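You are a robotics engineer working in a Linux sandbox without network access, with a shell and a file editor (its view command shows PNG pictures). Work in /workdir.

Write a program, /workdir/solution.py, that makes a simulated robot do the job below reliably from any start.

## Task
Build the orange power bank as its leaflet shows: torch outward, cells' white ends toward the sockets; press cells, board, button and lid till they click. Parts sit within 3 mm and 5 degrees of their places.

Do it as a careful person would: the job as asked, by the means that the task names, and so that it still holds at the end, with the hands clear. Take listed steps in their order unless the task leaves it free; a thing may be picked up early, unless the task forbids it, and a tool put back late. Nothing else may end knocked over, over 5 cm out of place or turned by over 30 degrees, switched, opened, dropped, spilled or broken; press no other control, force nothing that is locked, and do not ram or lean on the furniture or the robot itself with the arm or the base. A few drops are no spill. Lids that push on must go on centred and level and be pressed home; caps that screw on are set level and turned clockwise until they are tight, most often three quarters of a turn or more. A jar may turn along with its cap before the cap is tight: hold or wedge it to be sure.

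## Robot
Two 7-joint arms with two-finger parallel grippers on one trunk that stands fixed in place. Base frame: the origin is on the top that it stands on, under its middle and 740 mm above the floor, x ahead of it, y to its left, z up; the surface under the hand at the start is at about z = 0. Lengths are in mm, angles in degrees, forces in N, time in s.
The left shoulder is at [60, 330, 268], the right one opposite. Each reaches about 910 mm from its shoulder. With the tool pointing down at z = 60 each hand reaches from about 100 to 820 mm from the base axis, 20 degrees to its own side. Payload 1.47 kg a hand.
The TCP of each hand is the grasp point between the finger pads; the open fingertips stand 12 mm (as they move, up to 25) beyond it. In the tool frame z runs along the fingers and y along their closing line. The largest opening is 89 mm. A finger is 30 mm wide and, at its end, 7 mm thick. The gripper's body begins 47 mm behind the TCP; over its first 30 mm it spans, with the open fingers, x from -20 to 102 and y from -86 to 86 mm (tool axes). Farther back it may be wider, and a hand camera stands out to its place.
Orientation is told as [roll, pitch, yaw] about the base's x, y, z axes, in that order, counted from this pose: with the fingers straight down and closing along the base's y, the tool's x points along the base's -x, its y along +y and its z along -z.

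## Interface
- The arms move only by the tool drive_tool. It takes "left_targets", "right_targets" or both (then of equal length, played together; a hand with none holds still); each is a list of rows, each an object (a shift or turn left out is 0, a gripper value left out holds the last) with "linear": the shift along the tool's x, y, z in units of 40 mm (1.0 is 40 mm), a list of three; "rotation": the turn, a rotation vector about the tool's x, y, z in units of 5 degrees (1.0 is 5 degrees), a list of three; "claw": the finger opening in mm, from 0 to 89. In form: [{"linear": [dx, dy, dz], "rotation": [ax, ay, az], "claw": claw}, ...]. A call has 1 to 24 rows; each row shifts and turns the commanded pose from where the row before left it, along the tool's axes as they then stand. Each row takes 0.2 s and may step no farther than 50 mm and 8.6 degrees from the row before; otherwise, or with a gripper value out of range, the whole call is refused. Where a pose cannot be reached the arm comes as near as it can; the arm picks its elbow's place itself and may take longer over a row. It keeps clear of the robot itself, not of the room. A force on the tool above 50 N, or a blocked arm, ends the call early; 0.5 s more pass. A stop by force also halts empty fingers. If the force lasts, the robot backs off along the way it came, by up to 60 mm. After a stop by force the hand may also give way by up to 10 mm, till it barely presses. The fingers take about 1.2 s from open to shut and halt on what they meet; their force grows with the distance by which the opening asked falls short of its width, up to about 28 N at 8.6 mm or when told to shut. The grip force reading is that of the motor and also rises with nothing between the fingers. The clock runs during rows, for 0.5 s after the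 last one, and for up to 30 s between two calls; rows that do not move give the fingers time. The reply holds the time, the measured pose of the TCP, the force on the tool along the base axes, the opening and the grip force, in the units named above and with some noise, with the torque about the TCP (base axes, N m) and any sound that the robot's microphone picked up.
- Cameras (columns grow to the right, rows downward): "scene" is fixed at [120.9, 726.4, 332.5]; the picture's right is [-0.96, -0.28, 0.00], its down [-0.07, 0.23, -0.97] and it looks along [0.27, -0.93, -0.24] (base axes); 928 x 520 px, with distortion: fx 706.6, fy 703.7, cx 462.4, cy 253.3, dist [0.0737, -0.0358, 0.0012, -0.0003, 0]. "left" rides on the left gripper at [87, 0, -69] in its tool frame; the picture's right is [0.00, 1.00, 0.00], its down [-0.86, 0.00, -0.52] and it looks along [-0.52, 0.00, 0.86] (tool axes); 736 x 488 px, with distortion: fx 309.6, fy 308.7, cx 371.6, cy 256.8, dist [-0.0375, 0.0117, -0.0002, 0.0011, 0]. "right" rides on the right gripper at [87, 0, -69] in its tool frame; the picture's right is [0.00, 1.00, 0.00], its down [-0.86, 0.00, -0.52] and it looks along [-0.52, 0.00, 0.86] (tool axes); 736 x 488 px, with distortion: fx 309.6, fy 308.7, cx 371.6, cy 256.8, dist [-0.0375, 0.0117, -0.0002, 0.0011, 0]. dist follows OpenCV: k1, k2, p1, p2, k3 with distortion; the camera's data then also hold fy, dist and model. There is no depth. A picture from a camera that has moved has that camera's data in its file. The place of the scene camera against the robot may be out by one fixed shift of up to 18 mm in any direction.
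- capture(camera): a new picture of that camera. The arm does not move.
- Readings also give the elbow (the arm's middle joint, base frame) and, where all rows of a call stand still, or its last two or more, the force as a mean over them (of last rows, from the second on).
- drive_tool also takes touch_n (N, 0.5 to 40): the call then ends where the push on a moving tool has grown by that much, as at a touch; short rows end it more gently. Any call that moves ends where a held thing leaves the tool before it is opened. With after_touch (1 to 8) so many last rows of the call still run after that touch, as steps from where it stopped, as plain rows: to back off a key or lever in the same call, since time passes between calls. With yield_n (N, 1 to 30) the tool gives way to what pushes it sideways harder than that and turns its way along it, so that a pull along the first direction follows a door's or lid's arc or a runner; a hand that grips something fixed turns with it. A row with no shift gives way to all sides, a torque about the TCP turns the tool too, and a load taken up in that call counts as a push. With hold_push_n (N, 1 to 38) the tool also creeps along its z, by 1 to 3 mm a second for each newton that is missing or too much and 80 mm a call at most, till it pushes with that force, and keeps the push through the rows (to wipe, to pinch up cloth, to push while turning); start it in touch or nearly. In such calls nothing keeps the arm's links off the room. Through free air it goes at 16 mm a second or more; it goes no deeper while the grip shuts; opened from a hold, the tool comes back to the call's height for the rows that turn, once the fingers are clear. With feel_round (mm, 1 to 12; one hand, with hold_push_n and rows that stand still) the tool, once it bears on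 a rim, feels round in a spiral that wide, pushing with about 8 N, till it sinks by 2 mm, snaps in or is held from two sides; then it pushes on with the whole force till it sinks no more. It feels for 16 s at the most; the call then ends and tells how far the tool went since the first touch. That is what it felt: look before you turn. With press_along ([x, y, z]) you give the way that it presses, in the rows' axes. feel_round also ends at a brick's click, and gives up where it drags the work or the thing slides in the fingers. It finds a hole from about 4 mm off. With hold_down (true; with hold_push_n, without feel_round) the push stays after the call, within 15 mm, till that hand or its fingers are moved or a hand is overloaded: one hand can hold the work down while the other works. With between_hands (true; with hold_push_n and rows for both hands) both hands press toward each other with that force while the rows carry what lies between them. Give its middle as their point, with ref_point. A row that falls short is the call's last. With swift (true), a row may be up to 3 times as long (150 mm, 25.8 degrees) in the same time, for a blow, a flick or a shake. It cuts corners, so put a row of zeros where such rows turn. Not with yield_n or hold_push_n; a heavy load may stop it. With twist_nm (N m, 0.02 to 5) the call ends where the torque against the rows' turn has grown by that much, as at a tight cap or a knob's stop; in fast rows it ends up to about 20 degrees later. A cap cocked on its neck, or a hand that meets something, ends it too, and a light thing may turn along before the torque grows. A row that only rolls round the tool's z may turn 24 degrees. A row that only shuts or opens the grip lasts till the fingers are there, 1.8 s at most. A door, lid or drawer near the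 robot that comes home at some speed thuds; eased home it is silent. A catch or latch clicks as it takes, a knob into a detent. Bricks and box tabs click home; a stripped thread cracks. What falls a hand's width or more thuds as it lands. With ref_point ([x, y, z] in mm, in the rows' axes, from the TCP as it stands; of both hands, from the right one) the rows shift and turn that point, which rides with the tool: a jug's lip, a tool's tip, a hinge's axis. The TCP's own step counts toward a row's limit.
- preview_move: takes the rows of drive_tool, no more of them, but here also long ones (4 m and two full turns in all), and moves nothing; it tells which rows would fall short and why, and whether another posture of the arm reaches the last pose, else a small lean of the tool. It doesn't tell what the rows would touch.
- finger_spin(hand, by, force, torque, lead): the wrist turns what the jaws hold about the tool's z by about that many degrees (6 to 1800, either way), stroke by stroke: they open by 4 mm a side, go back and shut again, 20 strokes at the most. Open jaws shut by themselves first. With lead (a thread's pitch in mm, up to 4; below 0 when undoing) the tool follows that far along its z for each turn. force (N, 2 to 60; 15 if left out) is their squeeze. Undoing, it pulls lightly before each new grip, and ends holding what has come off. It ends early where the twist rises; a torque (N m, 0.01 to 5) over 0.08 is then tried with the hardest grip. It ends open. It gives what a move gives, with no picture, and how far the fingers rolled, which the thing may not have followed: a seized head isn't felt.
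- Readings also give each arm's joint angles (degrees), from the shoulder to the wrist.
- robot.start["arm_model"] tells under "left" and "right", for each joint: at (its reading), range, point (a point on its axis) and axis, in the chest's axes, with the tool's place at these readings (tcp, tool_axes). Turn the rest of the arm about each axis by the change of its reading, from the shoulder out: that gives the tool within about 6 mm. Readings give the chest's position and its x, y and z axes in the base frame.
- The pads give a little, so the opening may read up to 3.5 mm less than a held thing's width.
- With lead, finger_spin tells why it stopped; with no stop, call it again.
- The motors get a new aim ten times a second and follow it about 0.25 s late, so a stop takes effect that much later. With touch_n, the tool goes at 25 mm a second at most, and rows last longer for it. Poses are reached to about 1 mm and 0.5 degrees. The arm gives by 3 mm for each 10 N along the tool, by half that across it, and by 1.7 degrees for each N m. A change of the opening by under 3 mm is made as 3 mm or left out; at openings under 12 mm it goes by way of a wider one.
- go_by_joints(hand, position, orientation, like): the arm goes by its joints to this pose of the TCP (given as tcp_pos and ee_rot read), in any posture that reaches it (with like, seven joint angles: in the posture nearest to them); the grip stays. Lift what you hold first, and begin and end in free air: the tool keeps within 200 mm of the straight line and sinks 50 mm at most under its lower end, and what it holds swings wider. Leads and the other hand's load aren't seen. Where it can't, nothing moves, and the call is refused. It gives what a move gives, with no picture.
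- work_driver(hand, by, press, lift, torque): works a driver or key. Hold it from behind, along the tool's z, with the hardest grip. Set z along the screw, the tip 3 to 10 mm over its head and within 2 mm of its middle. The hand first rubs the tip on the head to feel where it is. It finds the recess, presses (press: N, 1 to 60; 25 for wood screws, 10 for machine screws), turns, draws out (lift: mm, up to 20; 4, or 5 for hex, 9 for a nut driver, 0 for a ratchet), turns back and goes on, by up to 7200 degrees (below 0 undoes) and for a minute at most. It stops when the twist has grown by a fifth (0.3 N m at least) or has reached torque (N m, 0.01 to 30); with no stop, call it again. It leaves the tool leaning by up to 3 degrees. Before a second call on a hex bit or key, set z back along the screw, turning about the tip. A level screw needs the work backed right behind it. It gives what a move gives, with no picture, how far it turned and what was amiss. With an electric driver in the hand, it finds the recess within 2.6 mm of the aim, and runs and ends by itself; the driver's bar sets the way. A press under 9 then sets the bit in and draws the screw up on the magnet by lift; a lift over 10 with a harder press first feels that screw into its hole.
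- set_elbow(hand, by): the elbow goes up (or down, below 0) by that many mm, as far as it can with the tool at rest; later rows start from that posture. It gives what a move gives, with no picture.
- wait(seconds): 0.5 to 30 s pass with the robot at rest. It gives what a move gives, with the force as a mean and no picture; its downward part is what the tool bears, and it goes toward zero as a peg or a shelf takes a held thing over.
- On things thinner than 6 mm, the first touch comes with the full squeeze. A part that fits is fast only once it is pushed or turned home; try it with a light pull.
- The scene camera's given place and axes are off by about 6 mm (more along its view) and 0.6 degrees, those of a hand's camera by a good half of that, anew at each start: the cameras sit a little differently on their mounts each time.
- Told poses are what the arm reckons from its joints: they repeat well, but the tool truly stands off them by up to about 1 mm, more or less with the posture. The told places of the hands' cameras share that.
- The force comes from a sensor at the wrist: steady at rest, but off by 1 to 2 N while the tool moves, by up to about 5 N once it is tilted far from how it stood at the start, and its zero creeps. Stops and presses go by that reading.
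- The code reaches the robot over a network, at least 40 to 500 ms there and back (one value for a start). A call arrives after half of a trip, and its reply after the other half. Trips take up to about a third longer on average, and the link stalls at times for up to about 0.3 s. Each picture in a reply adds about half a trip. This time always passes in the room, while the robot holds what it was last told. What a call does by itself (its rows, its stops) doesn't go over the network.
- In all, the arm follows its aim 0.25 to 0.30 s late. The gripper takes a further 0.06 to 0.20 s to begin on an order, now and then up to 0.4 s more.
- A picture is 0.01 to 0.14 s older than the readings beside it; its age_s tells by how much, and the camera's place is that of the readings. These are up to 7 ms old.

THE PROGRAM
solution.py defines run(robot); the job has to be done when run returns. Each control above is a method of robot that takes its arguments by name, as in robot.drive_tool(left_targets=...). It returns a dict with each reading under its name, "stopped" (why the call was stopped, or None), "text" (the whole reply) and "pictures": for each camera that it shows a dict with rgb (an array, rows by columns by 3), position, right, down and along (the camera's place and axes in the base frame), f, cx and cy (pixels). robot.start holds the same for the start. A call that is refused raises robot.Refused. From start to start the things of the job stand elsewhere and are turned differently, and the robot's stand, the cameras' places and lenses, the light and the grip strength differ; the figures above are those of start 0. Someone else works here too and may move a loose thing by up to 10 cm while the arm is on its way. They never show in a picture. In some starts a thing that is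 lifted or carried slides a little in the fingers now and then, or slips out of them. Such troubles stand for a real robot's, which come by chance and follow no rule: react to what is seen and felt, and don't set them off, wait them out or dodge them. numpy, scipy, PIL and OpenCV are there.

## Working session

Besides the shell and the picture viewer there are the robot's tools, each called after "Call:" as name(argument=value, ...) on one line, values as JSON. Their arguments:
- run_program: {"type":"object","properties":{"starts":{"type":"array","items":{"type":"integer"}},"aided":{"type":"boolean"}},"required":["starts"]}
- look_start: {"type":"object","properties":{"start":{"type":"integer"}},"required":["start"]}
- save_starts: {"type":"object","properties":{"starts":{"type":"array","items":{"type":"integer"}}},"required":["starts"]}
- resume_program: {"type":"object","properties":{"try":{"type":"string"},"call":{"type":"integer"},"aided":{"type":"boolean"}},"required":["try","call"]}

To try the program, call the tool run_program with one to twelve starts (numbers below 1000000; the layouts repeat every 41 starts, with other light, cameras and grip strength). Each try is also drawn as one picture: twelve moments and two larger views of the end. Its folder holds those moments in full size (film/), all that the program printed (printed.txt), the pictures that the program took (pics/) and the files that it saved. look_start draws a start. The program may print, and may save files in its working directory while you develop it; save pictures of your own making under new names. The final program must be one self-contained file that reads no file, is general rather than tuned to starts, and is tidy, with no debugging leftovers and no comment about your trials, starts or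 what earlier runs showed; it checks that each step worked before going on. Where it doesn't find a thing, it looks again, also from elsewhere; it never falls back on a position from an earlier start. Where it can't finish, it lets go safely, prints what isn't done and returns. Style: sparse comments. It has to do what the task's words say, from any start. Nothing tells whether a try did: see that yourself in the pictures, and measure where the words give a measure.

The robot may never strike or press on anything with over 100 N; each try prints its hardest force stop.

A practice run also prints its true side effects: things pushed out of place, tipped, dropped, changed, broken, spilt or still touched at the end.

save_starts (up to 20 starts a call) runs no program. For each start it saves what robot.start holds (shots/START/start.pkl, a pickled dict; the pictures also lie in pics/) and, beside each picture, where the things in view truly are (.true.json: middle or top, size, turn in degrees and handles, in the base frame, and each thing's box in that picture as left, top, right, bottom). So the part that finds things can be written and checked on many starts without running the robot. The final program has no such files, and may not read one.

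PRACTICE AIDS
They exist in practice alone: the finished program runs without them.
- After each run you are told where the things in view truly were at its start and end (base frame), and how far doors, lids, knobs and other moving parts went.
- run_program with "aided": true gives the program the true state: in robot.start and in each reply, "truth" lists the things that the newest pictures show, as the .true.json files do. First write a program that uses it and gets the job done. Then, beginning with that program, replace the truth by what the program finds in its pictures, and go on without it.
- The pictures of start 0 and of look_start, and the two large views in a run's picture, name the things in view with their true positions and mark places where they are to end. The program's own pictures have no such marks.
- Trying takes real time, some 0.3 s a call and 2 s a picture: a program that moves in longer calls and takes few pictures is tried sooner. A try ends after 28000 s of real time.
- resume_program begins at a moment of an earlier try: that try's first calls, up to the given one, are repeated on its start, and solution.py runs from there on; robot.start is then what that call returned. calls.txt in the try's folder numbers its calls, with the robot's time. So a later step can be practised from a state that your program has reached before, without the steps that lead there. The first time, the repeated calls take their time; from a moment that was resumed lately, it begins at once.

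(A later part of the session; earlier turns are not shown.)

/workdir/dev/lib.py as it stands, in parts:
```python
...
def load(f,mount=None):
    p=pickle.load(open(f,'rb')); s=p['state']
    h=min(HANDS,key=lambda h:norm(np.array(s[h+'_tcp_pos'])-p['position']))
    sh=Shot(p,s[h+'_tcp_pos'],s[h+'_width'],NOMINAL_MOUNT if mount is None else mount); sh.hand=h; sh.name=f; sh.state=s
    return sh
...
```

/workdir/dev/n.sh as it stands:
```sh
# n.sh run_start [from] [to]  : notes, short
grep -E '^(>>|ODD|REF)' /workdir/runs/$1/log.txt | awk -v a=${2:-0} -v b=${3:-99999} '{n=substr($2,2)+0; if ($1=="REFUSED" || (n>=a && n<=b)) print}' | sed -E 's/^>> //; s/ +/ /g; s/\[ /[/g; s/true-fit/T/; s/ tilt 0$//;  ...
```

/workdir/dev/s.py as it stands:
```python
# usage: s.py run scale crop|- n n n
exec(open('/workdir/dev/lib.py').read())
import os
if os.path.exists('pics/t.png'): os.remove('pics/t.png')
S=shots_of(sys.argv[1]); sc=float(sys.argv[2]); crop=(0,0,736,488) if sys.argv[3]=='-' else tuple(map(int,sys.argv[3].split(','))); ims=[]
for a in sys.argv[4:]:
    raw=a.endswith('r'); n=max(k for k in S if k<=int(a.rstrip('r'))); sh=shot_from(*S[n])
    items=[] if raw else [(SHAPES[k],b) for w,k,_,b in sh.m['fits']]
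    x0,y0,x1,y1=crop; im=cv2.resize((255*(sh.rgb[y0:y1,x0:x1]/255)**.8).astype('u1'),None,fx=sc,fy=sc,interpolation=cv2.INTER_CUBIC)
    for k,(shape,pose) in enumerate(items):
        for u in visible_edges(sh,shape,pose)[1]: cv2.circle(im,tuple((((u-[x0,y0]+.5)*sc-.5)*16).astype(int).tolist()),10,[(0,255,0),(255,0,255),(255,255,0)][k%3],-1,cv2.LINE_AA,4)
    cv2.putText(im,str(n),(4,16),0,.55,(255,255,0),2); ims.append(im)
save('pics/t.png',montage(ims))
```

```bash
cd /workdir && grep -E '^#(84[5-9]|85[0-9]|860) ' runs/047_start7/log.txt | cut -c1-330; sed -n '/^#6[3-7] /p' runs/048_start44/log.txt | cut -c1-330; grep -n -A14 '^#91 ' runs/048_start44/log.txt | cut -c1-120 | head -50; python3 dev/s.py 048_start44 1 - 70r 73r
```

```text
#845 capture None {'camera': 'right'}
#846 drive_tool right {} t=1355.1 p=[444.4, -365.6, 76.5] r=[-0.5, 0.0, -92.9] F=[-0.2, 0.3, 0.2] M=[-0.01, -0.02, -0.01] w=50.8 g=0.1 q=[83.9, 8.4, -88.2, 144.8, 14.3, 36.3, -103.0]
#847 preview_move right {} ['every row is in reach']
#848 drive_tool right {} t=1356.6 p=[483.3, -422.5, 75.7] r=[-0.5, 0.1, -92.9] F=[-0.2, 0.5, 0.8] M=[-0.04, -0.03, 0.0] w=50.8 g=0.1 q=[51.4, 18.2, -63.7, 134.2, 25.4, 40.9, -118.1]
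#849 wait None {'seconds': 0.5}
#850 capture None {'camera': 'right'}
#851 drive_tool right {} t=1359.4 p=[443.7, -366.7, 75.9] r=[-0.4, 0.0, -93.0] F=[-0.1, 0.7, 0.1] M=[-0.07, 0.0, 0.01] w=50.8 g=0.0 q=[84.4, 6.2, -89.0, 145.2, 10.7, 35.6, -100.4]
#852 wait None {'seconds': 0.5}
#853 capture None {'camera': 'right'}
#854 drive_tool right {} t=1362.1 p=[443.0, -366.1, 55.9] r=[0.0, 0.3, -93.0] F=[0.0, 0.7, 0.5] M=[-0.09, 0.01, 0.0] w=50.8 g=0.0 q=[66.8, 9.6, -70.5, 145.9, 17.7, 32.1, -105.6]
#855 drive_tool right {'touch_n': 5} t=1364.6 p=[443.1, -366.1, 34.5] r=[0.0, 0.3, -93.0] F=[-0.1, 0.5, 0.5] M=[-0.05, -0.02, 0.0] w=50.8 g=0.0 q=[58.2, 14.8, -60.5, 145.6, 27.3, 29.8, -112.6]
#856 drive_tool right {} t=1366.4 p=[443.1, -366.1, 34.6] r=[0.0, 0.3, -93.0] F=[-0.1, 0.4, 0.7] M=[-0.04, 0.0, 0.0] w=36.8 g=3.6 q=[58.3, 14.8, -60.5, 145.6, 27.3, 29.8, -112.6]
#857 drive_tool right {} t=1368.1 p=[443.1, -366.2, 51.5] r=[0.0, 0.3, -93.0] F=[0.0, 0.4, 0.1] M=[-0.04, 0.01, 0.0] w=36.8 g=3.7 q=[64.1, 10.5, -67.5, 145.9, 19.4, 31.5, -106.9]
#858 drive_tool right {} t=1369.2 p=[442.7, -366.2, 75.6] r=[0.0, 0.3, -93.0] F=[0.0, 0.9, 0.3] M=[-0.11, 0.02, 0.0] w=36.8 g=4.1 q=[79.9, -3.7, -85.9, 145.9, -6.1, 34.5, -88.0]
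#859 go_by_joints right {} t=1372.4 p=[216.2, 1.2, 132.9] r=[9.2, 3.3, -5.8] F=[0.4, 0.9, 0.4] M=[-0.1, 0.07, 0.01] w=36.8 g=3.7 q=[36.1, -17.9, 26.7, 152.3, 23.5, 38.7, -129.5] dq=1.6 like=[34.6, -18.1, 28.3, 152.3, 24.2, 38.8, -129.9]
#860 drive_tool right {} t=1374.4 p=[216.2, 1.3, 132.9] r=[9.3, 3.4, -5.9] F=[0.6, 0.8, 0.2] M=[-0.1, 0.11, 0.02] w=44.4 g=0.1 q=[36.2, -17.8, 26.6, 152.3, 23.5, 38.7, -129.4]
#63 drive_tool right {} t=112.5 p=[214.1, -505.5, 40.3] r=[0.1, -12.0, -13.2] F=[0.4, -0.1, 0.5] M=[0.02, 0.07, -0.01] w=2.4 g=24.1 q=[41.1, -53.4, -77.1, 166.1, 102.3, -48.5, 44.1]
#64 drive_tool right {} t=115.0 p=[212.8, -505.3, 58.1] r=[0.1, -12.0, -13.2] F=[0.4, -0.1, 0.3] M=[0.02, 0.07, -0.02] w=2.4 g=24.4 q=[38.8, -55.6, -72.6, 164.9, 107.4, -51.7, 40.4]
#65 drive_tool right {} t=116.0 p=[212.9, -505.2, 82.4] r=[0.1, -12.0, -13.2] F=[0.2, -0.1, 0.1] M=[0.01, 0.02, 0.0] w=2.4 g=24.2 q=[37.3, -58.7, -67.4, 163.0, 112.8, -56.5, 37.1]
#66 go_by_joints right {} t=119.4 p=[175.0, -440.3, 79.5] r=[-0.1, -12.0, 117.2] F=[0.4, 0.1, -0.3] M=[0.0, 0.07, 0.0] w=0.0 g=22.5 q=[51.8, -59.1, -75.9, 159.0, 127.6, -66.1, -93.1] dq=10.9 like=[55.0, -57.7, -75.2, 160.2, 128.1, -67.0, -104.0] ['stopped (right hand): the held thing left the tool; the commanded pose is now the 
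#67 wait None {'seconds': 1.5}
118:#91 capture None {'camera': 'right'}
119-   find shell 0.96 0.94 [ 235.01 -368.79    0.14]
120-   find shell 0.96 0.47 [ 372.09 -380.61   -0.02]
121-   find lid 0.97 0.91 [ 371.72 -382.24   -0.1 ]
122-   find cell rest 0.98 0.99 [ 255.03 -205.29   -0.16]
123-   find cell rest 0.67 0.40 [184.98 -80.09   0.06]
124-   find cell 0.84 0.65 [ 119.97 -136.86   10.06]
125-   find cell 0.83 0.83 [  80.68 -500.95    9.72]
126-   find cell 0.80 0.72 [277.1  -89.42   9.77]
127-   find cell 0.78 0.85 [ 433.56 -458.81    9.79]
128-   find cell 0.39 0.30 [ 134.49 -159.89   10.14]
129-   find contact plate 0.93 0.68 [ 209.51 -544.14    4.  ]
130-   confirm contact plate 0.88 0.68 [ 209.51 -544.14    4.  ]
131-   confirm socket plate 0.99 0.72 [ 200.95 -581.49    3.97]
132-   find board 0.83 0.95 [ 294.41 -540.43   12.94]
```

View /workdir/runs/048_start44/film.png

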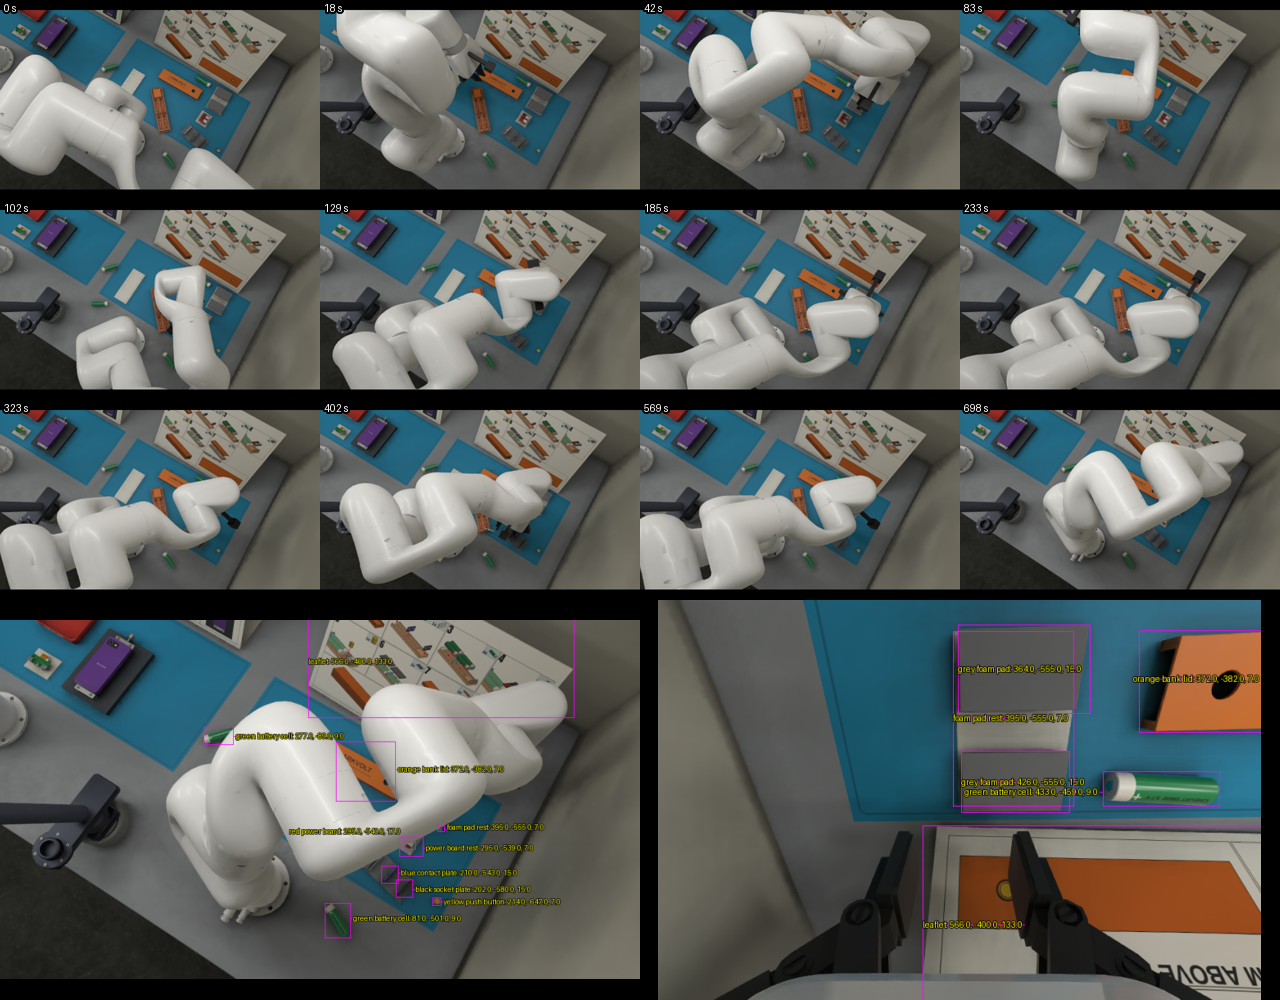

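```bash
cd /workdir && cat dev/s.py dev/lib.py; python3 - <<'E'
import pickle
M=pickle.load(open('runs/048_start44/meta.pkl','rb'))
print(sorted(M)[:30])
for n in sorted(M)[11:19]:
    print(n,M[n]['tcp'],[(t['centre'],t['yaw'],t['tilt'],t.get('foot_top_z'),t.get('box')) for t in M[n]['truth'] if 'torch' in t['name'] or 'bank shell' in t['name']])
E
grep -E '^   hunt' runs/048_start44/log.txt | head -14
```

```text
# usage: s.py run scale crop|- n n n
exec(open('/workdir/dev/lib.py').read())
import os
if os.path.exists('pics/t.png'): os.remove('pics/t.png')
S=shots_of(sys.argv[1]); sc=float(sys.argv[2]); crop=(0,0,736,488) if sys.argv[3]=='-' else tuple(map(int,sys.argv[3].split(','))); ims=[]
for a in sys.argv[4:]:
    raw=a.endswith('r'); n=max(k for k in S if k<=int(a.rstrip('r'))); sh=shot_from(*S[n])
    items=[] if raw else [(SHAPES[k],b) for w,k,_,b in sh.m['fits']]
    x0,y0,x1,y1=crop; im=cv2.resize((255*(sh.rgb[y0:y1,x0:x1]/255)**.8).astype('u1'),None,fx=sc,fy=sc,interpolation=cv2.INTER_CUBIC)
    for k,(shape,pose) in enumerate(items):
        for u in visible_edges(sh,shape,pose)[1]: cv2.circle(im,tuple((((u-[x0,y0]+.5)*sc-.5)*16).astype(int).tolist()),10,[(0,255,0),(255,0,255),(255,255,0)][k%3],-1,cv2.LINE_AA,4)
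    cv2.putText(im,str(n),(4,16),0,.55,(255,255,0),2); ims.append(im)
save('pics/t.png',montage(ims))
import pickle,glob,json,sys,time
for f in ('a_kin','c_see','d_parts'): exec(open(f'/workdir/src/{f}.py').read())
np.set_printoptions(precision=2,suppress=True,linewidth=200)
def load(f,mount=None):
    p=pickle.load(open(f,'rb')); s=p['state']
    h=min(HANDS,key=lambda h:norm(np.array(s[h+'_tcp_pos'])-p['position']))
    sh=Shot(p,s[h+'_tcp_pos'],s[h+'_width'],NOMINAL_MOUNT if mount is None else mount); sh.hand=h; sh.name=f; sh.state=s
    return sh
def ortho(shot,T,x,y,z,res):
    a,b=np.meshgrid(np.arange(x[0],x[1],res)+res/2,np.arange(y[1],y[0],-res)-res/2)
    uv=shot.pixels(apply(T,np.stack([a,b,a*0+z],-1))).astype('f4')
    return np.clip(cv2.remap(shot.rgb,uv,None,cv2.INTER_CUBIC),0,255).astype('u1')
def save(f,im): cv2.imwrite(f,np.ascontiguousarray(im[...,::-1]))
def grid(im,x,y,res,step=10):
    im=np.ascontiguousarray(im)
    for v in np.arange(np.ceil(x[0]/step)*step,x[1],step):
        c=int((v-x[0])/res); cv2.line(im,(c,0),(c,8),(255,255,0)); cv2.putText(im,'%d'%v,(c-8,22),0,.4,(255,255,0))
        for w in np.arange(np.ceil(y[0]/step)*step,y[1],step): cv2.circle(im,(c,int((y[1]-w)/res)),1,(255,255,0),-1)
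    for w in np.arange(np.ceil(y[0]/step)*step,y[1],step):
        r=int((y[1]-w)/res); cv2.line(im,(0,r),(8,r),(255,255,0)); cv2.putText(im,'%d'%w,(10,r+4),0,.4,(255,255,0))
    return im
def overlay(shot,items,sc=3,crop=None,gam=1.0):
    pts=[]
    for shape,pose in items:
        i,uv,n,rim=visible_edges(shot,shape,pose); pts.append(uv)
    al=np.vstack(pts)
    if crop is None: crop=np.r_[np.maximum(al.min(0)-15,0),np.minimum(al.max(0)+15,shot.size)].astype(int)
    x0,y0,x1,y1=crop
    im=cv2.resize((255*(shot.rgb[y0:y1,x0:x1]/255)**gam).astype('u1'),None,fx=sc,fy=sc,interpolation=cv2.INTER_CUBIC)
    for k,uv in enumerate(pts):
        for u in uv: cv2.circle(im,tuple((((u-[x0,y0]+.5)*sc-.5)*16).astype(int).tolist()),14,[(0,255,0),(255,0,255),(255,255,0),(0,255,255)][k%4],-1,cv2.LINE_AA,4)
    return im
def montage(ims,W=1560):
    rows=[];cur=[]
    for im in ims:
        if cur and sum(i.shape[1] for i in cur)+im.shape[1]>W: rows.append(cur);cur=[]
        cur.append(im)
    rows.append(cur); R=[]
    for r in rows:
        h=max(i.shape[0] for i in r); R.append(np.hstack([cv2.copyMakeBorder(i,0,h-i.shape[0],0,2,0) for i in r]))
    w=max(r.shape[1] for r in R)
    return np.vstack([cv2.copyMakeBorder(r,0,2,0,w-r.shape[1],0) for r in R])
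def runof(r): return sorted(glob.glob('/workdir/runs/%03d_*'%int(r)))[0]
def shots_of(r):
    d=runof(r); meta=pickle.load(open(d+'/meta.pkl','rb')); files=sorted(glob.glob(d+'/pics/*.png'),key=lambda f:int(f.split('/')[-1].split('_')[0]))[-len(meta):]
    return {n:(f,m) for f,(n,m) in zip(files,sorted(meta.items()))}
def shot_from(f,m):
    p=json.load(open(f[:-4]+'.json')); p['rgb']=cv2.imread(f)[...,::-1]
    sh=Shot(p,m['tcp'],m['opening'],NOMINAL_MOUNT if m['mount'] is None else m['mount']); sh.blinds=[(finger_shape(round(sh.opening)),sh.tool@FINGER_SEAT,1.0)]; sh.m=m; sh.hand=m['hand']
    return sh
def runof(r): return sorted(glob.glob('/workdir/runs/%03d_*'%int(r)))[0] if str(r).isdigit() else '/workdir/runs/'+r
[7, 10, 13, 16, 22, 25, 28, 31, 35, 38, 40, 52, 57, 60, 75, 78, 81, 84, 88, 91, 98, 103, 106, 110, 113, 116, 119, 123, 126, 130]
52 [ 256.9 -559.5   82.5] [([235.0, -368.0, 6.0], 42.0, 0, [0.0, 12.0], None), ([218.0, -506.0, 15.0], -103.0, 0, [4.0, 25.0], None)]
57 [ 275.1 -478.1   82.8] [([235.0, -368.0, 6.0], 42.0, 0, [0.0, 12.0], None), ([218.0, -506.0, 15.0], -103.0, 0, [4.0, 25.0], None)]
60 [ 213.1 -506.4   82.6] [([235.0, -368.0, 6.0], 42.0, 0, [0.0, 12.0], None), ([218.0, -506.0, 15.0], -103.0, 0, [4.0, 25.0], None)]
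75 [ 205.1 -496.2  118.4] [([235.0, -368.0, 6.0], 42.0, 0, [0.0, 12.0], None), ([180.0, -442.0, 23.0], 14.0, 0, [12.0, 34.0], None)]
78 [ 205.2 -376.2  118.3] [([235.0, -368.0, 6.0], 42.0, 0, [0.0, 12.0], None), ([180.0, -442.0, 23.0], 14.0, 0, [12.0, 34.0], None)]
81 [ 315.5 -349.7  238.2] [([235.0, -368.0, 6.0], 42.0, 0, [0.0, 12.0], None), ([180.0, -442.0, 23.0], 14.0, 0, [12.0, 34.0], None)]
84 [ 316.1 -549.6  238.5] [([235.0, -368.0, 6.0], 42.0, 0, [0.0, 12.0], None), ([180.0, -442.0, 23.0], 14.0, 0, [12.0, 34.0], None)]
88 [ 294.4 -150.4  238.1] [([235.0, -368.0, 6.0], 42.0, 0, [0.0, 12.0], None), ([180.0, -442.0, 23.0], 14.0, 0, [12.0, 34.0], None)]
   hunt torch plate 1.00 0.13 [ 215.88 -506.03    3.95]
   hunt torch plate 1.00 0.12 [ 224.01 -507.84    4.08]
   hunt torch plate 1.00 0.10 [ 166.95 -435.03    2.52]
   hunt torch plate 1.00 0.05 [ 167.52 -425.89    2.57]
   hunt torch plate 0.95 0.29 [ 469.91 -520.5    22.5 ]
   hunt torch plate 0.95 0.32 [ 470.28 -488.82   22.17]
   hunt torch plate 0.95 0.46 [ 206.93 -233.17   -0.28]
   hunt torch plate 0.95 0.35 [ 473.61 -443.52   18.43]
   hunt torch plate 0.93 0.64 [474.42  29.72   3.95]
   hunt torch plate 0.92 0.64 [476.72  33.03   0.02]
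   hunt torch plate 0.91 0.34 [ 246.73 -113.01    3.49]
   hunt torch plate 0.91 0.38 [ 218.08 -112.8     3.54]
   hunt torch plate 0.90 0.41 [ 247.84 -108.88    0.18]
   hunt prone torch plate 0.74 0.57 [ 466.42 -586.22   15.66]
```

```bash
cd /workdir && python3 dev/s.py 048_start44 1 - 75r 78r 81r 84r
```

```text
(no output)
```

View /workdir/pics/t.png

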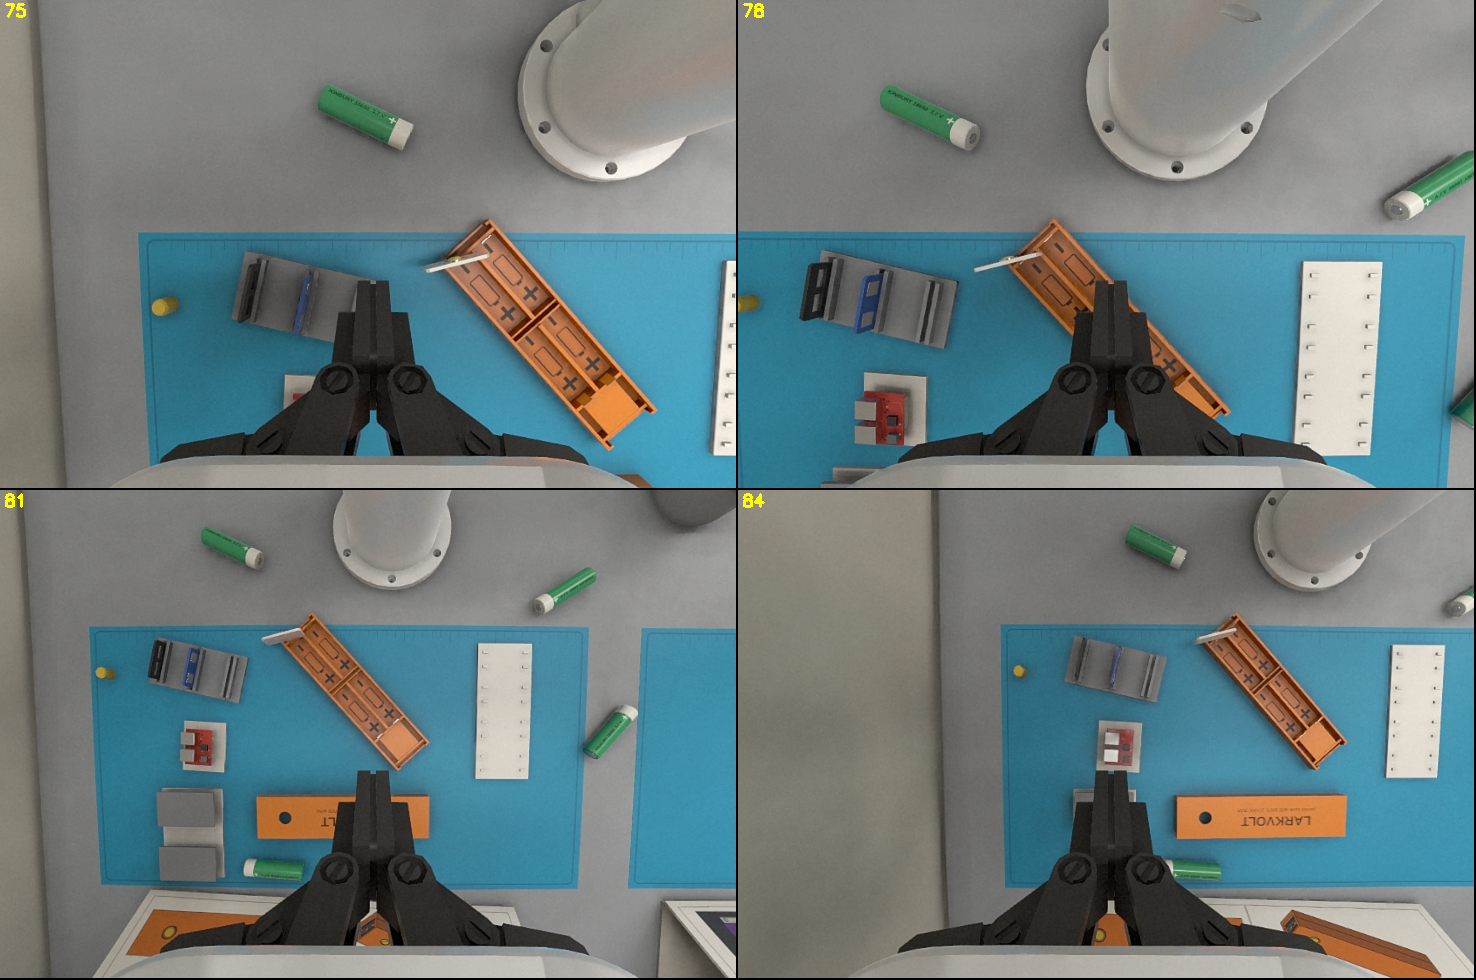

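```bash
cd /workdir && W=170 sh dev/n.sh 048_start49 490 540; echo; W=170 sh dev/n.sh 048_start54 195 260 | head -20; grep -E '^#21[3-6] ' runs/048_start54/log.txt | cut -c1-330; echo; W=170 sh dev/n.sh 048_start55 480 530; echo;  W=170 sh dev/n.sh 048_start41 | grep -B3 -A3 "no clear"; grep REFUSED runs/048_start41/log.txt | cut -c1-420 | head -3
```

```text
REFUSED go_by_joints {'hand': 'right', 'position': [467.53184446123976, -134.42134179454212, 111.84438100480511], 'orientation': [-21.147316652150327, 9.212849947326626, 
REFUSED go_by_joints {'hand': 'right', 'position': [503.29014695207115, -334.6596163546893, 86.5675944206811], 'orientation': [-14.950192755158215, 27.112132549371715, 13
#491 down pad [-0.22 -0.06 0.13 -0.1 -0.1 -0.22] -0.0 
#497 shell [-0.1 0.14 0.06 0 0.02 0.03] 0.98 | T [-0.9 -0.5 -1.3] -0
#497 check pad [-0.38 -0.13 -0.87 0.02 0.07 0.06] 0.97 | T [-0.8 -0.9 -0.4] 180
#497 paint pad 0.97
#497 ==== STEP 11 lid real 624s
#497 plan lid right cost 97 price 0 [367.84 -290.5 ] lift 0.0
#506 sight lid [-1.5 -0.4 -0.47 0 0 -0.15] 1.0 | T [-1.4 0.3 0.3] 0
#506 way lid 2.08 [(-0.36)]
#509 shut lid [-0.26 0.15 -0.62 0 0.09 -0.25] (37.6, 0.1, ([0.3, 0 , -1. ])) 
#511 again the fingers did not close on the lid
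#532 padcheck pad [0.31 -0.07 -0.07 0 0 -0.02] 0.91 
#532 padcheck pad [-0.11 -0.22 -0.07 0 0 0.53] 0.89 
#532 stock 6 1 {}
#532 plan lid right cost 93 price 0 [410.36 -199.46] lift 0.0

#197 touch cell [-0.35 -0.2 0.68 -0.1 -0.1 -0.08] [-0.2 -0.1 0.3] 
#201 pressed cell [-0.93 0.54 1.08 -0.3 -0.3 -0.18] (([-0.7, 4.3, 16.5]), 1) 
#203 ==== STEP 4 cell real 280s
#203 plan cell left cost 94 price 0 [468.89 -35.65] lift 5.5
#213 sight cell [-2.77 0.85 -1.22 0 0.68 0.03] 0.87 | T [0.3 -0.1 0.2] 0
#213 way cell 1.91 [(-0.68)]
#216 again the fingers met something on their way to the cell
#239 stock 7 1 {}
#239 plan cell left cost 118 price 0 [163.43 -216.67] lift 6.0
ODD #248 preview_move left ["left hand would fall short: row 4 (row 4: the arm would meet the robot's body; short by 7.0 mm and 0.0 degrees; no clear posture reaches the 
#255 sight cell [1.01 -0.49 -1.39 0 -0.08 -0.25] 0.89 | T [1. 0.7 0.9] 0
#255 way cell 1.96 [(-0.44)]
#258 shut cell [0.28 -0.67 -0.83 -0.1 -0.02 0.07] (18.4, 20.6, ([0.1, 0.2, -0.1])) 
#213 capture None {'camera': 'left'}
#214 drive_tool left {} t=306.9 p=[469.8, -33.3, 53.9] r=[0.0, 0.8, -89.6] F=[0.0, -0.2, -0.3] M=[0.03, -0.01, 0.0] w=30.8 g=0.0 q=[43.1, 28.3, -1.5, 109.1, 0.1, 43.1, 132.2]
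#215 drive_tool left {'touch_n': 5} t=309.3 p=[471.7, -33.2, 39.2] r=[0.0, 0.8, -89.5] F=[0.4, -0.2, 1.1] M=[0.0, 0.05, -0.01] w=30.8 g=0.1 q=[43.0, 30.2, -1.5, 109.0, 0.2, 41.4, 132.0] ["stopped in row 9 (left hand): the force on the tool changed by as much as was asked; the commanded pose now lies on the row's line, as far alo
#216 drive_tool left {} t=310.6 p=[471.5, -32.7, 73.3] r=[0.1, 0.8, -89.5] F=[-0.1, 0.2, -0.6] M=[-0.05, -0.03, -0.01] w=30.8 g=0.0 q=[43.2, 26.3, -1.7, 108.5, 0.1, 45.7, 132.0]

#481 sight pad [0.22 -0.22 -0.42 0 0 -0.03] 0.91 | T [-0.5 -0.5 0.3] -0
#484 shut pad [0.02 0.23 -0.51 0.02 0.1 0.11] (36.6, 4.4, ([-1. , -1.1, 1.4])) 
#491 load pad [5.29 0 -4.46 0 -2.09 0.01] 0.91 | T [0 -5.3 4.6] -0
#491 shell [0.29 -0.28 -0.13 0 -0.01 -0.13] 0.99 | T [-0.1 -0.6 -0.6] -0
#494 shell [-0.24 -0.06 0 0 -0.01 0.03] 1.0 | T [-0.1 -0.8 -0.6] -0
#496 down pad [-0.11 -0.2 -0.29 0.12 0.1 0.09] -0.0 
#502 shell [2.02 0.14 -0.03 0 0 -0.07] 1.0 | T [-0.5 1.2 -0.6] -0
#502 check pad [-2.25 -0.05 -0.64 -0.32 -0.04 0.04] 0.97 | T [-0.4 -0.5 0.1] 180
#502 paint pad 0.97
#502 again the pad lies askew
#502 plan pad left cost 13 price 0 [293.35 -59.5 ] lift 0.0
#517 sight pad [-0.64 0.05 0.38 0.17 0.01 0.01] 0.89 | T [-0.4 0.1 -0.3] -0
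#520 shut pad [-0.12 -0.06 -0.56 0.17 0.09 0.07] (36.6, 3.8, ([-1.3, 0.4, 0.7])) 
#527 load pad [3.86 0 -4.29 0 -2.53 0 ] 0.84 | T [-0.2 -3.3 3.8] -0
#527 shell [-1.64 0.04 -0.16 0 0 0.04] 1.0 | T [-0.3 -0.4 -0.5] -0
#530 shell [0.17 -0.16 0.06 0 0.01 0.01] 0.99 | T [-0.2 -0.2 -0.5] -0

#65 paint torch plate 0.97
#65 ==== STEP 1 contact plate real 146s
#65 plan contact plate left cost 80 price 18 [200.07 -311.66] lift 0.0
ODD #69 preview_move left ["left hand would fall short: row 5 (row 5: the arm would meet the robot's body; short by 10.0 mm and 0.0 degrees; no clear posture reaches the 
ODD #70 preview_move left ["left hand would fall short: row 5 (row 5: the arm would meet the robot's body; short by 14.0 mm and 0.0 degrees; no clear posture reaches the 
#82 sight contact plate [-2.18 1.41 -0.72 0 0.22 0.16] 0.91 | T [-1.3 -0.6 0.7] 1
#85 shut contact plate [0.03 0.01 0.28 -0.08 0 0.11] (2.3, 24.3, ([0.1, 0.4, 0 ])) 
#92 load contact plate [0 -0.61 0.12 -0.24 0 0 ] 0.96 | T [0.2 -0.2 0.3] -0
--
#105 paint contact plate 0.97
#105 ==== STEP 2 socket plate real 186s
#105 plan socket plate left cost 70 price 18 [204.35 -346.73] lift 0.0
ODD #114 preview_move left ["left hand would fall short: row 4 (row 4: the arm would meet the robot's body; short by 11.0 mm and 0.0 degrees; no clear posture reaches the
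#121 sight socket plate [0.32 0.84 -0.46 0 0.26 0.54] 1.0 | T [-1.2 -1. 0.5] 0
#124 shut socket plate [-0.05 0.14 0.62 -0.1 -0.1 -0.02] (2.3, 24.7, ([0 , 0.5, 0.2])) 
#131 load socket plate [0 -0.82 0.14 0.29 0 -0.01] 0.85 | T [-0.5 -0.2 -0.3] -0
--
#301 ==== STEP 6 cell real 410s
#301 plan cell none
#301 plan relay left cost 55 price 10 [203.29 -29.46] lift 0.0
#312 again no clear way for the left arm
#312 plan cell none
#312 plan relay left cost 35 price 10 [203.29 -29.46] lift 0.0
#318 again no clear way for the left arm
#318 plan cell none
#318 plan relay left cost 46 price 10 [203.29 -29.46] lift 0.0
#327 sight cell [0.44 0.02 0.39 0 -0.44 -0.43] 0.19 | T [2.3 9.6 -1.2] 1 tilt 126
```

```bash
cd /workdir && cat src/c_see.py | sed -n 95,279p
```

```text
class Shot:
    """A hand camera's picture, with the tool's pose and opening as it was taken."""

    def __init__(self, picture, tcp, opening, mount):
        self.rgb = np.asarray(picture["rgb"], np.float32)
        axes = Rotation.from_matrix(np.array([picture[k] for k in ("right", "down", "along")], float).T).as_matrix()
        self.tool = frame(tcp, axes @ NOMINAL_MOUNT[:3, :3].T)
        self.camera = self.tool @ mount
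        self.opening = opening
        self.focal = np.array([picture["f"], picture.get("fy", picture["f"])], float)
        self.centre = np.array([picture["cx"], picture["cy"]], float)
        self.dist = np.array(picture.get("dist", np.zeros(5)), float)
        self.size = np.array(self.rgb.shape[1::-1])
        self.blinds = []

    def among(self, things, margin=0.25):
        shot = copy.copy(self)
        shot.blinds = self.blinds + [(thing.shape, thing.pose, margin) for thing in things]
        return shot

    def pixels(self, points):
        c = (points - self.camera[:3, 3]) @ self.camera[:3, :3]
        x, y = np.moveaxis(np.clip(c[..., :2] / np.maximum(c[..., 2:], 1), -2.5, 2.5), -1, 0)
        k1, k2, p1, p2, k3 = self.dist
        r = np.minimum(x * x + y * y, 3)
        gain = 1 + r * (k1 + r * (k2 + r * k3))
        return np.stack([x * gain + 2 * p1 * x * y + p2 * (r + 2 * x * x),
                         y * gain + p1 * (r + 2 * y * y) + 2 * p2 * x * y], -1) * self.focal + self.centre

    def colours(self, uv):
        return sample(self.rgb, uv)

    def shows(self, points):
        uv = self.pixels(points)
        seen = ((uv > 4) & (uv < self.size - 5)).all(1)
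        for shape, pose, margin in self.blinds:
            back = inv(pose)
            seen[seen] = ~shape.hides(apply(back, self.camera[:3, 3]), apply(back, points[seen]), margin)
        return seen


# ---------------------------------------------------------------- fitting

HUES = {"orange": (50, 17), "red": (27, 15), "yellow": (80, 16), "green": (168, 24), "blue": (258, 17), "mat": (220, 18)}

TONES = {"chalk": (75, 110, 900, 999), "foam": (45, 60, 100, 125), "soot": (-9, 0, 55, 75)}  # greys, where the mat shows 90


def ramp(value, low, high):
    return np.clip((value - low) / (high - low), 0, 1)


def likeness(rgb, paint):
    """How well colours go with a paint, from 0 to 1, in light or shade."""
    r, g, b = np.moveaxis(rgb, -1, 0)
    total = r + g + b + 30
    u, v = (r - g) / total, ((r + g) / 2 - b) / total
    chroma = np.hypot(u, v)
    if paint in HUES:
        hue, spread = HUES[paint]
        return ramp(chroma, 0.06, 0.13) * ramp(np.abs(wrap(np.degrees(np.arctan2(v, u)) - hue)), 1.3 * spread, 0.7 * spread)
    if paint == "black":
        return ramp(total, 260, 150)
    if paint in TONES:
        return ramp(chroma, 0.16, 0.09) * np.interp(rgb.mean(-1), TONES[paint], (0, 1, 1, 0))
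    return ramp(chroma, 0.16, 0.09) if paint in ("white", "grey") else np.ones_like(total)


def visible_edges(shot, shape, pose):
    """The edge points in view: their indices, pixels, outward normals and whether they are on the outline."""
    eye = apply(inv(pose), shot.camera[:3, 3])
    sight = unit(eye - shape.points)
    facing = (shape.faces * sight[:, None]).sum(2)
    rim = facing.min(1) <= 0
    index = np.flatnonzero((facing.max(1) > 0) & (rim | ~shape.smooth) & (np.abs((sight * shape.tangents).sum(1)) < 0.95))
    index = index[~shape.hides(eye, shape.points[index])]
    index = index[shot.shows(apply(pose, shape.points[index]))]
    points = shape.points[index]
    side = unit(np.cross(sight[index], shape.tangents[index]))
    side *= np.where((side * shape.faces[index].sum(1)).sum(1) < 0, -1, 1)[:, None]
    uv, ahead, aside = (shot.pixels(apply(pose, p)) for p in (points, points + 0.1 * shape.tangents[index], points + 0.1 * side))
    normal = unit(ahead - uv)[:, ::-1] * [1, -1]
    normal *= np.where((normal * (aside - uv)).sum(1) < 0, -1, 1)[:, None]
    return index, uv, normal, rim[index] & ~shape.hides(eye, eye + 3 * (points + 0.7 * side - eye))


def edge_evidence(shot, shape, pose, reach):
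    """Per edge point: how it moves across its edge with the pose, and places and strengths of edges near it."""
    index, uv, normal, outline = visible_edges(shot, shape, pose)
    keep = outline | (shape.paints[index] != "black")
    index, uv, normal, outline = index[keep], uv[keep], normal[keep], outline[keep]
    steps = np.arange(-reach - 2, reach + 2.1, 0.5)
    if len(index) < 4:
        return np.zeros((0, 6)), *np.zeros((2, 0, len(steps) - 8)), np.zeros(0)
    along = normal[:, None, None, ::-1] * [1, -1] * np.arange(-2.5, 3)[:, None]
    colours = shot.colours(uv[:, None, None] + steps[:, None, None] * normal[:, None, None] + along).mean(2)
    slope = norm(colours[:, 2:] - colours[:, :-2])
    left, mid, right = slope[:, 2:-4], slope[:, 3:-3], slope[:, 4:-2]
    top = (mid > left) & (mid >= right)
    places = steps[4:-4] + top * 0.25 * (left - right) / np.minimum(left - 2 * mid + right, -1e-9)
    inside, outside = colours[:, :-8], colours[:, 8:]
    contrast = (0.6 * mid + 0.15 * norm(outside - inside)) / (colours[:, 4:-4].mean(2) + 30)
    lighter = (inside - outside).sum(2) / ((inside + outside).sum(2) + 60)
    fitting = np.ones(top.shape)
    for paint in set(shape.paints[index]):
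        rows = shape.paints[index] == paint
        near, far = likeness(inside[rows], paint), likeness(outside[rows], paint)
        if paint == "black":
            step = near * ramp(-lighter[rows], 0, 0.1)
        elif paint == "white":
            step = near * np.maximum(ramp(lighter[rows], -0.02, 0.08), 1 - far)
        else:
            step = near * (1 - (0.75 if paint in HUES else 0.3) * far)
        fitting[rows] = np.where(outline[rows, None], step, np.maximum(near, far))
    strength = top * contrast ** 2 / (contrast ** 2 + 0.1 ** 2) * (0.08 + 0.92 * fitting)
    moved = [shot.pixels(apply(pose @ twist(0.01 * d), shape.points[index])) for d in np.eye(6)]
    return ((np.array(moved) - uv) * normal).sum(2).T / 0.01, places, strength, np.where(outline, 1.0, 0.5)


def best_offset(J, strength, weight, sigma, reach):
    """Searches the prior's range for the twist that brings most points onto edges."""
    rng = np.random.default_rng(1)
    leverage = (J @ np.linalg.inv(J.T @ J / len(J) + np.diag(1 / sigma ** 2)) * J).sum(1)
    some = np.argsort(rng.uniform(size=len(J)) / (leverage + 1e-6))[:300]
    weight = weight * (leverage + 0.5) ** (0.8 if len(J) <= 300 else 0.4)
    J, strength, weight = J[some], strength[some], weight[some]
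    tries = np.vstack([np.zeros(6), 1.2 * sigma * rng.normal(size=(900, 6))])
    blur = max(reach / 6, 1.5)
    while True:
        kernel = np.exp(-0.5 * (np.arange(-6 * blur, 6 * blur + 0.1) / (2 * blur)) ** 2)
        spread = ndimage.grey_dilation(np.log(strength + 1e-3), structure=np.log(kernel)[None], mode="constant", cval=-9)
        cell = np.clip(np.rint(2 * (tries @ J.T + reach)), 0, strength.shape[1] - 1).astype(int)
        score = np.exp(spread)[np.arange(len(J)), cell] @ weight / weight.sum() - 0.006 * ((tries / sigma) ** 2).sum(1)
        best = tries[np.argsort(-score)[:30]]
        if blur <= 1.0:
            return best[0]
        jitter = np.linalg.cholesky(np.linalg.inv(J.T @ J / len(J) / (0.6 * blur) ** 2 + np.diag(4 / sigma ** 2)))
        tries = np.vstack([best, np.repeat(best, 15, 0) + rng.normal(size=(450, 6)) @ jitter.T])
        blur = max(1.0, np.round(1.3 * blur) / 2)


def outline_misfit(shot, shape, pose):
    """How badly a shape's outline suits a picture, whatever its exact place in it."""
    J, places, strength, weight = edge_evidence(shot, shape, pose, 3)
    rows = (weight == 1) & (strength.max(1) > 0.3)
    if rows.sum() < 20:
        return 1.0
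    A, offsets = np.c_[J[rows][:, [0, 1, 2, 5]], np.ones(rows.sum())], places[rows, strength[rows].argmax(1)]
    miss = np.zeros(len(A))
    for _ in range(3):
        trust = 1 / np.hypot(1, 2 * miss)
        miss = offsets - A @ np.linalg.lstsq(A * trust[:, None], offsets * trust, rcond=None)[0]
    return np.log1p((miss / 0.3) ** 2).mean()


def fit(views, guess, sigma, search=True):
    """The pose near the guess whose edges suit the (shot, shape) views best, and the share of edges found.

    sigma says how far off the guess may be, along and about its own axes."""
    sigma, x = np.array(sigma, float), np.zeros(6)
    reach, share = 3, 0.0
    if search:
        J = np.vstack([edge_evidence(shot, shape, guess, 0)[0] for shot, shape in views])
        reach = int(np.clip(2.5 * np.percentile(norm(J * sigma), 80), 4, 40)) if len(J) else 4
    for stage in range(4):
        found = [edge_evidence(shot, shape, guess @ twist(x), reach) for shot, shape in views]
        J, places, strength, weight = (np.concatenate(part) for part in zip(*found))
        if len(J) < 8:
            return guess, 0.0
        if search and stage == 0:
            x, reach = best_offset(J, strength, weight, sigma, reach), 4
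            continue
        trust = np.concatenate([np.full(len(f[0]), min(1.0, 70 / max(len(f[0]), 1))) for f in found])
        step = np.zeros(6)
        for blur in ((1.6, 1.3, 1.1), (1.2, 1.0, 0.9), (0.9, 0.8, 0.8))[max(stage - 1, 0)]:
            pull = strength * np.exp(-0.5 * ((places - (J @ step)[:, None]) / blur) ** 2)
            total = pull.sum(1)
            w = trust * total / (total + 0.3)
            target = (pull * places).sum(1) / (total + 1e-9)
            step = np.linalg.solve((J.T * w) @ J + np.diag(1 / sigma ** 2), (J.T * w) @ target - x / sigma ** 2)
        x = x + step
        share = ramp(total, 0.05, 0.4) @ weight / weight.sum()
    return guess @ twist(x), share
```

```bash
cd /workdir && grep -E '^#(30[2-9]|31[0-9]|32[0-2]) ' runs/048_start41/log.txt | sed -E 's/ M=\[[^]]*\]//; s/ g=[0-9.]*//' | cut -c1-300;  W=170 sh dev/n.sh 048_start41 318 380 | head
```

```text
#302 drive_tool left {} t=424.2 p=[423.8, 499.7, 334.8] r=[-0.1, 0.0, 104.8] F=[0.6, 0.9, 0.2] w=76.6 q=[-24.4, -15.1, -0.5, 115.1, -0.1, 80.0, -100.1]
#303 go_by_joints right {} t=426.1 p=[545.1, -142.5, 329.8] r=[9.1, -1.0, -58.8] F=[0.5, -0.2, -0.1] w=0.0 q=[54.0, 0.5, -33.4, 102.2, 1.1, 68.3, -100.9] dq=8.8 like=[62.8, 0.5, -42.2, 102.4, 1.2, 68.1, -101.0]
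#304 go_by_joints right {} t=428.8 p=[517.8, -270.7, 665.8] r=[32.0, -14.1, -94.8] F=[0.3, 0.0, 0.7] w=0.0 q=[86.3, 12.0, -87.3, 48.7, -3.8, 99.6, -88.6] dq=3.8 like=[85.0, 14.0, -90.0, 48.0, 0.0, 100.0, -90.0]
#305 go_by_joints left {} t=431.9 p=[451.3, 173.9, 193.0] r=[0.0, -0.1, 178.4] F=[0.6, 0.9, 0.2] w=76.6 q=[21.0, -6.8, 0.7, 130.4, 0.1, 56.4, 20.1] dq=2.3 like=[23.3, -6.8, -1.6, 130.4, 0.0, 56.4, 20.0]
#306 go_by_joints left {} t=435.1 p=[202.9, -29.7, 66.6] r=[-0.1, 0.0, -108.4] F=[0.6, 1.0, 0.1] w=76.6 q=[50.8, 1.7, 17.4, 145.6, -0.8, 32.9, 140.5] dq=20.1 like=[70.9, 1.5, -2.6, 145.7, 0.1, 32.8, 140.0]
#307 go_by_joints left {} t=436.3 p=[203.4, -29.7, 66.8] r=[-0.1, 0.0, -108.4] F=[0.6, 0.9, 0.1] w=76.6 q=[50.8, 1.7, 17.4, 145.6, -0.7, 32.9, 140.4] dq=20.1 like=[70.9, 1.5, -2.6, 145.7, 0.1, 32.8, 140.0]
#308 go_by_joints left {} t=437.5 p=[203.0, -29.3, 79.7] r=[0.0, -0.1, -108.4] F=[0.6, 0.9, 0.1] w=76.6 q=[50.7, -0.6, 17.6, 145.3, 0.4, 35.2, 139.5] dq=20.3 like=[70.9, -0.5, -2.7, 145.2, -0.0, 35.2, 140.1]
#309 go_by_joints left {} t=438.8 p=[202.7, -29.6, 66.7] r=[-0.1, 0.0, -108.4] F=[0.5, 0.9, 0.2] w=76.6 q=[50.6, 1.6, 17.6, 145.6, -0.7, 32.9, 140.4] dq=20.3 like=[70.9, 1.5, -2.6, 145.7, 0.1, 32.8, 140.0]
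#310 go_by_joints left {} t=440.1 p=[249.8, -30.7, 105.2] r=[3.6, -1.3, -125.9] F=[0.6, 0.9, 0.2] w=76.6 q=[47.6, -2.7, 14.9, 143.4, 0.4, 35.4, 116.4] dq=11.6 like=[59.2, -2.5, 3.4, 143.3, -0.9, 35.5, 117.3]
#311 go_by_joints left {} t=441.4 p=[203.2, -29.6, 66.7] r=[-0.1, -0.1, -108.0] F=[0.6, 0.7, 0.1] w=76.6 q=[50.0, 1.7, 18.2, 145.7, -0.7, 32.7, 140.7] dq=20.9 like=[70.9, 1.5, -2.6, 145.7, 0.1, 32.8, 140.0]
#312 go_by_joints left {} t=442.6 p=[217.0, -80.8, 101.5] r=[9.5, -3.0, -122.6] F=[0.3, 1.0, 0.4] w=76.6 q=[50.6, 1.0, 19.2, 142.1, -8.0, 27.9, 134.2] dq=18.4 like=[69.0, 0.9, 0.8, 142.1, -6.9, 27.8, 133.3]
#313 go_by_joints left {} t=448.8 p=[203.2, -29.1, 67.1] r=[0.0, 0.1, 71.9] F=[0.6, 0.9, 0.0] w=76.6 q=[45.1, 1.6, 23.1, 145.8, -0.9, 32.7, -39.2] dq=25.8 like=[70.9, 1.5, -2.6, 145.7, 0.1, 32.8, -40.0]
#314 go_by_joints left {} t=450.1 p=[203.3, -29.1, 67.1] r=[0.0, 0.1, 71.9] F=[0.5, 0.9, 0.0] w=76.6 q=[45.1, 1.6, 23.0, 145.8, -0.9, 32.7, -39.2] dq=25.8 like=[70.9, 1.5, -2.6, 145.7, 0.1, 32.8, -40.0]
#315 go_by_joints left {} t=451.4 p=[203.1, -29.3, 79.9] r=[-0.1, -0.1, 72.0] F=[0.6, 0.8, 0.1] w=76.6 q=[45.2, -0.6, 23.2, 145.3, 0.1, 35.3, -39.8] dq=25.9 like=[70.9, -0.5, -2.7, 145.2, -0.0, 35.2, -39.9]
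#316 go_by_joints left {} t=452.7 p=[203.6, -29.2, 66.5] r=[0.2, 0.3, 72.1] F=[0.6, 1.0, 0.0] w=76.6 q=[44.9, 1.6, 23.1, 145.8, -0.5, 32.7, -39.5] dq=26.0 like=[70.9, 1.5, -2.6, 145.7, 0.1, 32.8, -40.0]
#317 go_by_joints left {} t=454.0 p=[240.4, -40.6, 106.2] r=[-3.5, -0.7, 55.3] F=[0.9, 1.0, 0.3] w=76.6 q=[43.2, -1.4, 21.7, 141.4, -3.0, 37.2, -57.5] dq=17.7 like=[60.9, -1.3, 4.0, 141.5, -3.4, 37.1, -57.1]
#318 go_by_joints left {} t=455.3 p=[203.1, -29.2, 66.7] r=[0.1, -0.3, 71.7] F=[0.5, 0.8, 0.1] w=76.6 q=[44.7, 1.7, 23.5, 145.5, -1.5, 33.2, -38.9] dq=26.2 like=[70.9, 1.5, -2.6, 145.7, 0.1, 32.8, -40.0]
#319 go_by_joints left {} t=462.2 p=[203.0, -30.7, 66.6] r=[0.1, 8.0, -108.1] F=[0.6, 1.1, 0.1] w=76.6 q=[62.1, 5.3, 8.3, 139.5, -8.6, 41.9, 149.0] dq=9.0 like=[71.1, 5.3, -0.6, 139.4, -7.2, 41.9, 148.0]
#320 preview_move left {} ['every row is in reach']
#321 preview_move left {} ['every row is in reach']
#322 drive_tool left {} t=463.7 p=[145.1, -70.5, 66.3] r=[0.1, 8.1, -108.2] F=[0.7, 0.8, 0.2] w=76.6 q=[67.1, 9.3, 12.5, 134.3, -8.6, 44.1, 158.0]
#318 again no clear way for the left arm
#318 plan cell none
#318 plan relay left cost 46 price 10 [203.29 -29.46] lift 0.0
#327 sight cell [0.44 0.02 0.39 0 -0.44 -0.43] 0.19 | T [2.3 9.6 -1.2] 1 tilt 126
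#327 way cell 0.72 []
#327 again the cell is not where it was
#345 stock 5 1 {}
#345 plan cell left cost 100 price 13 [206.17 -19.77] lift 6.0
#360 sight cell [0.71 0.14 -0.99 0 -0.14 -0.2 ] 0.88 | T [-0.9 -0.1 0.5] -0 tilt 126
#360 way cell 1.95 [(-0.56)]
```

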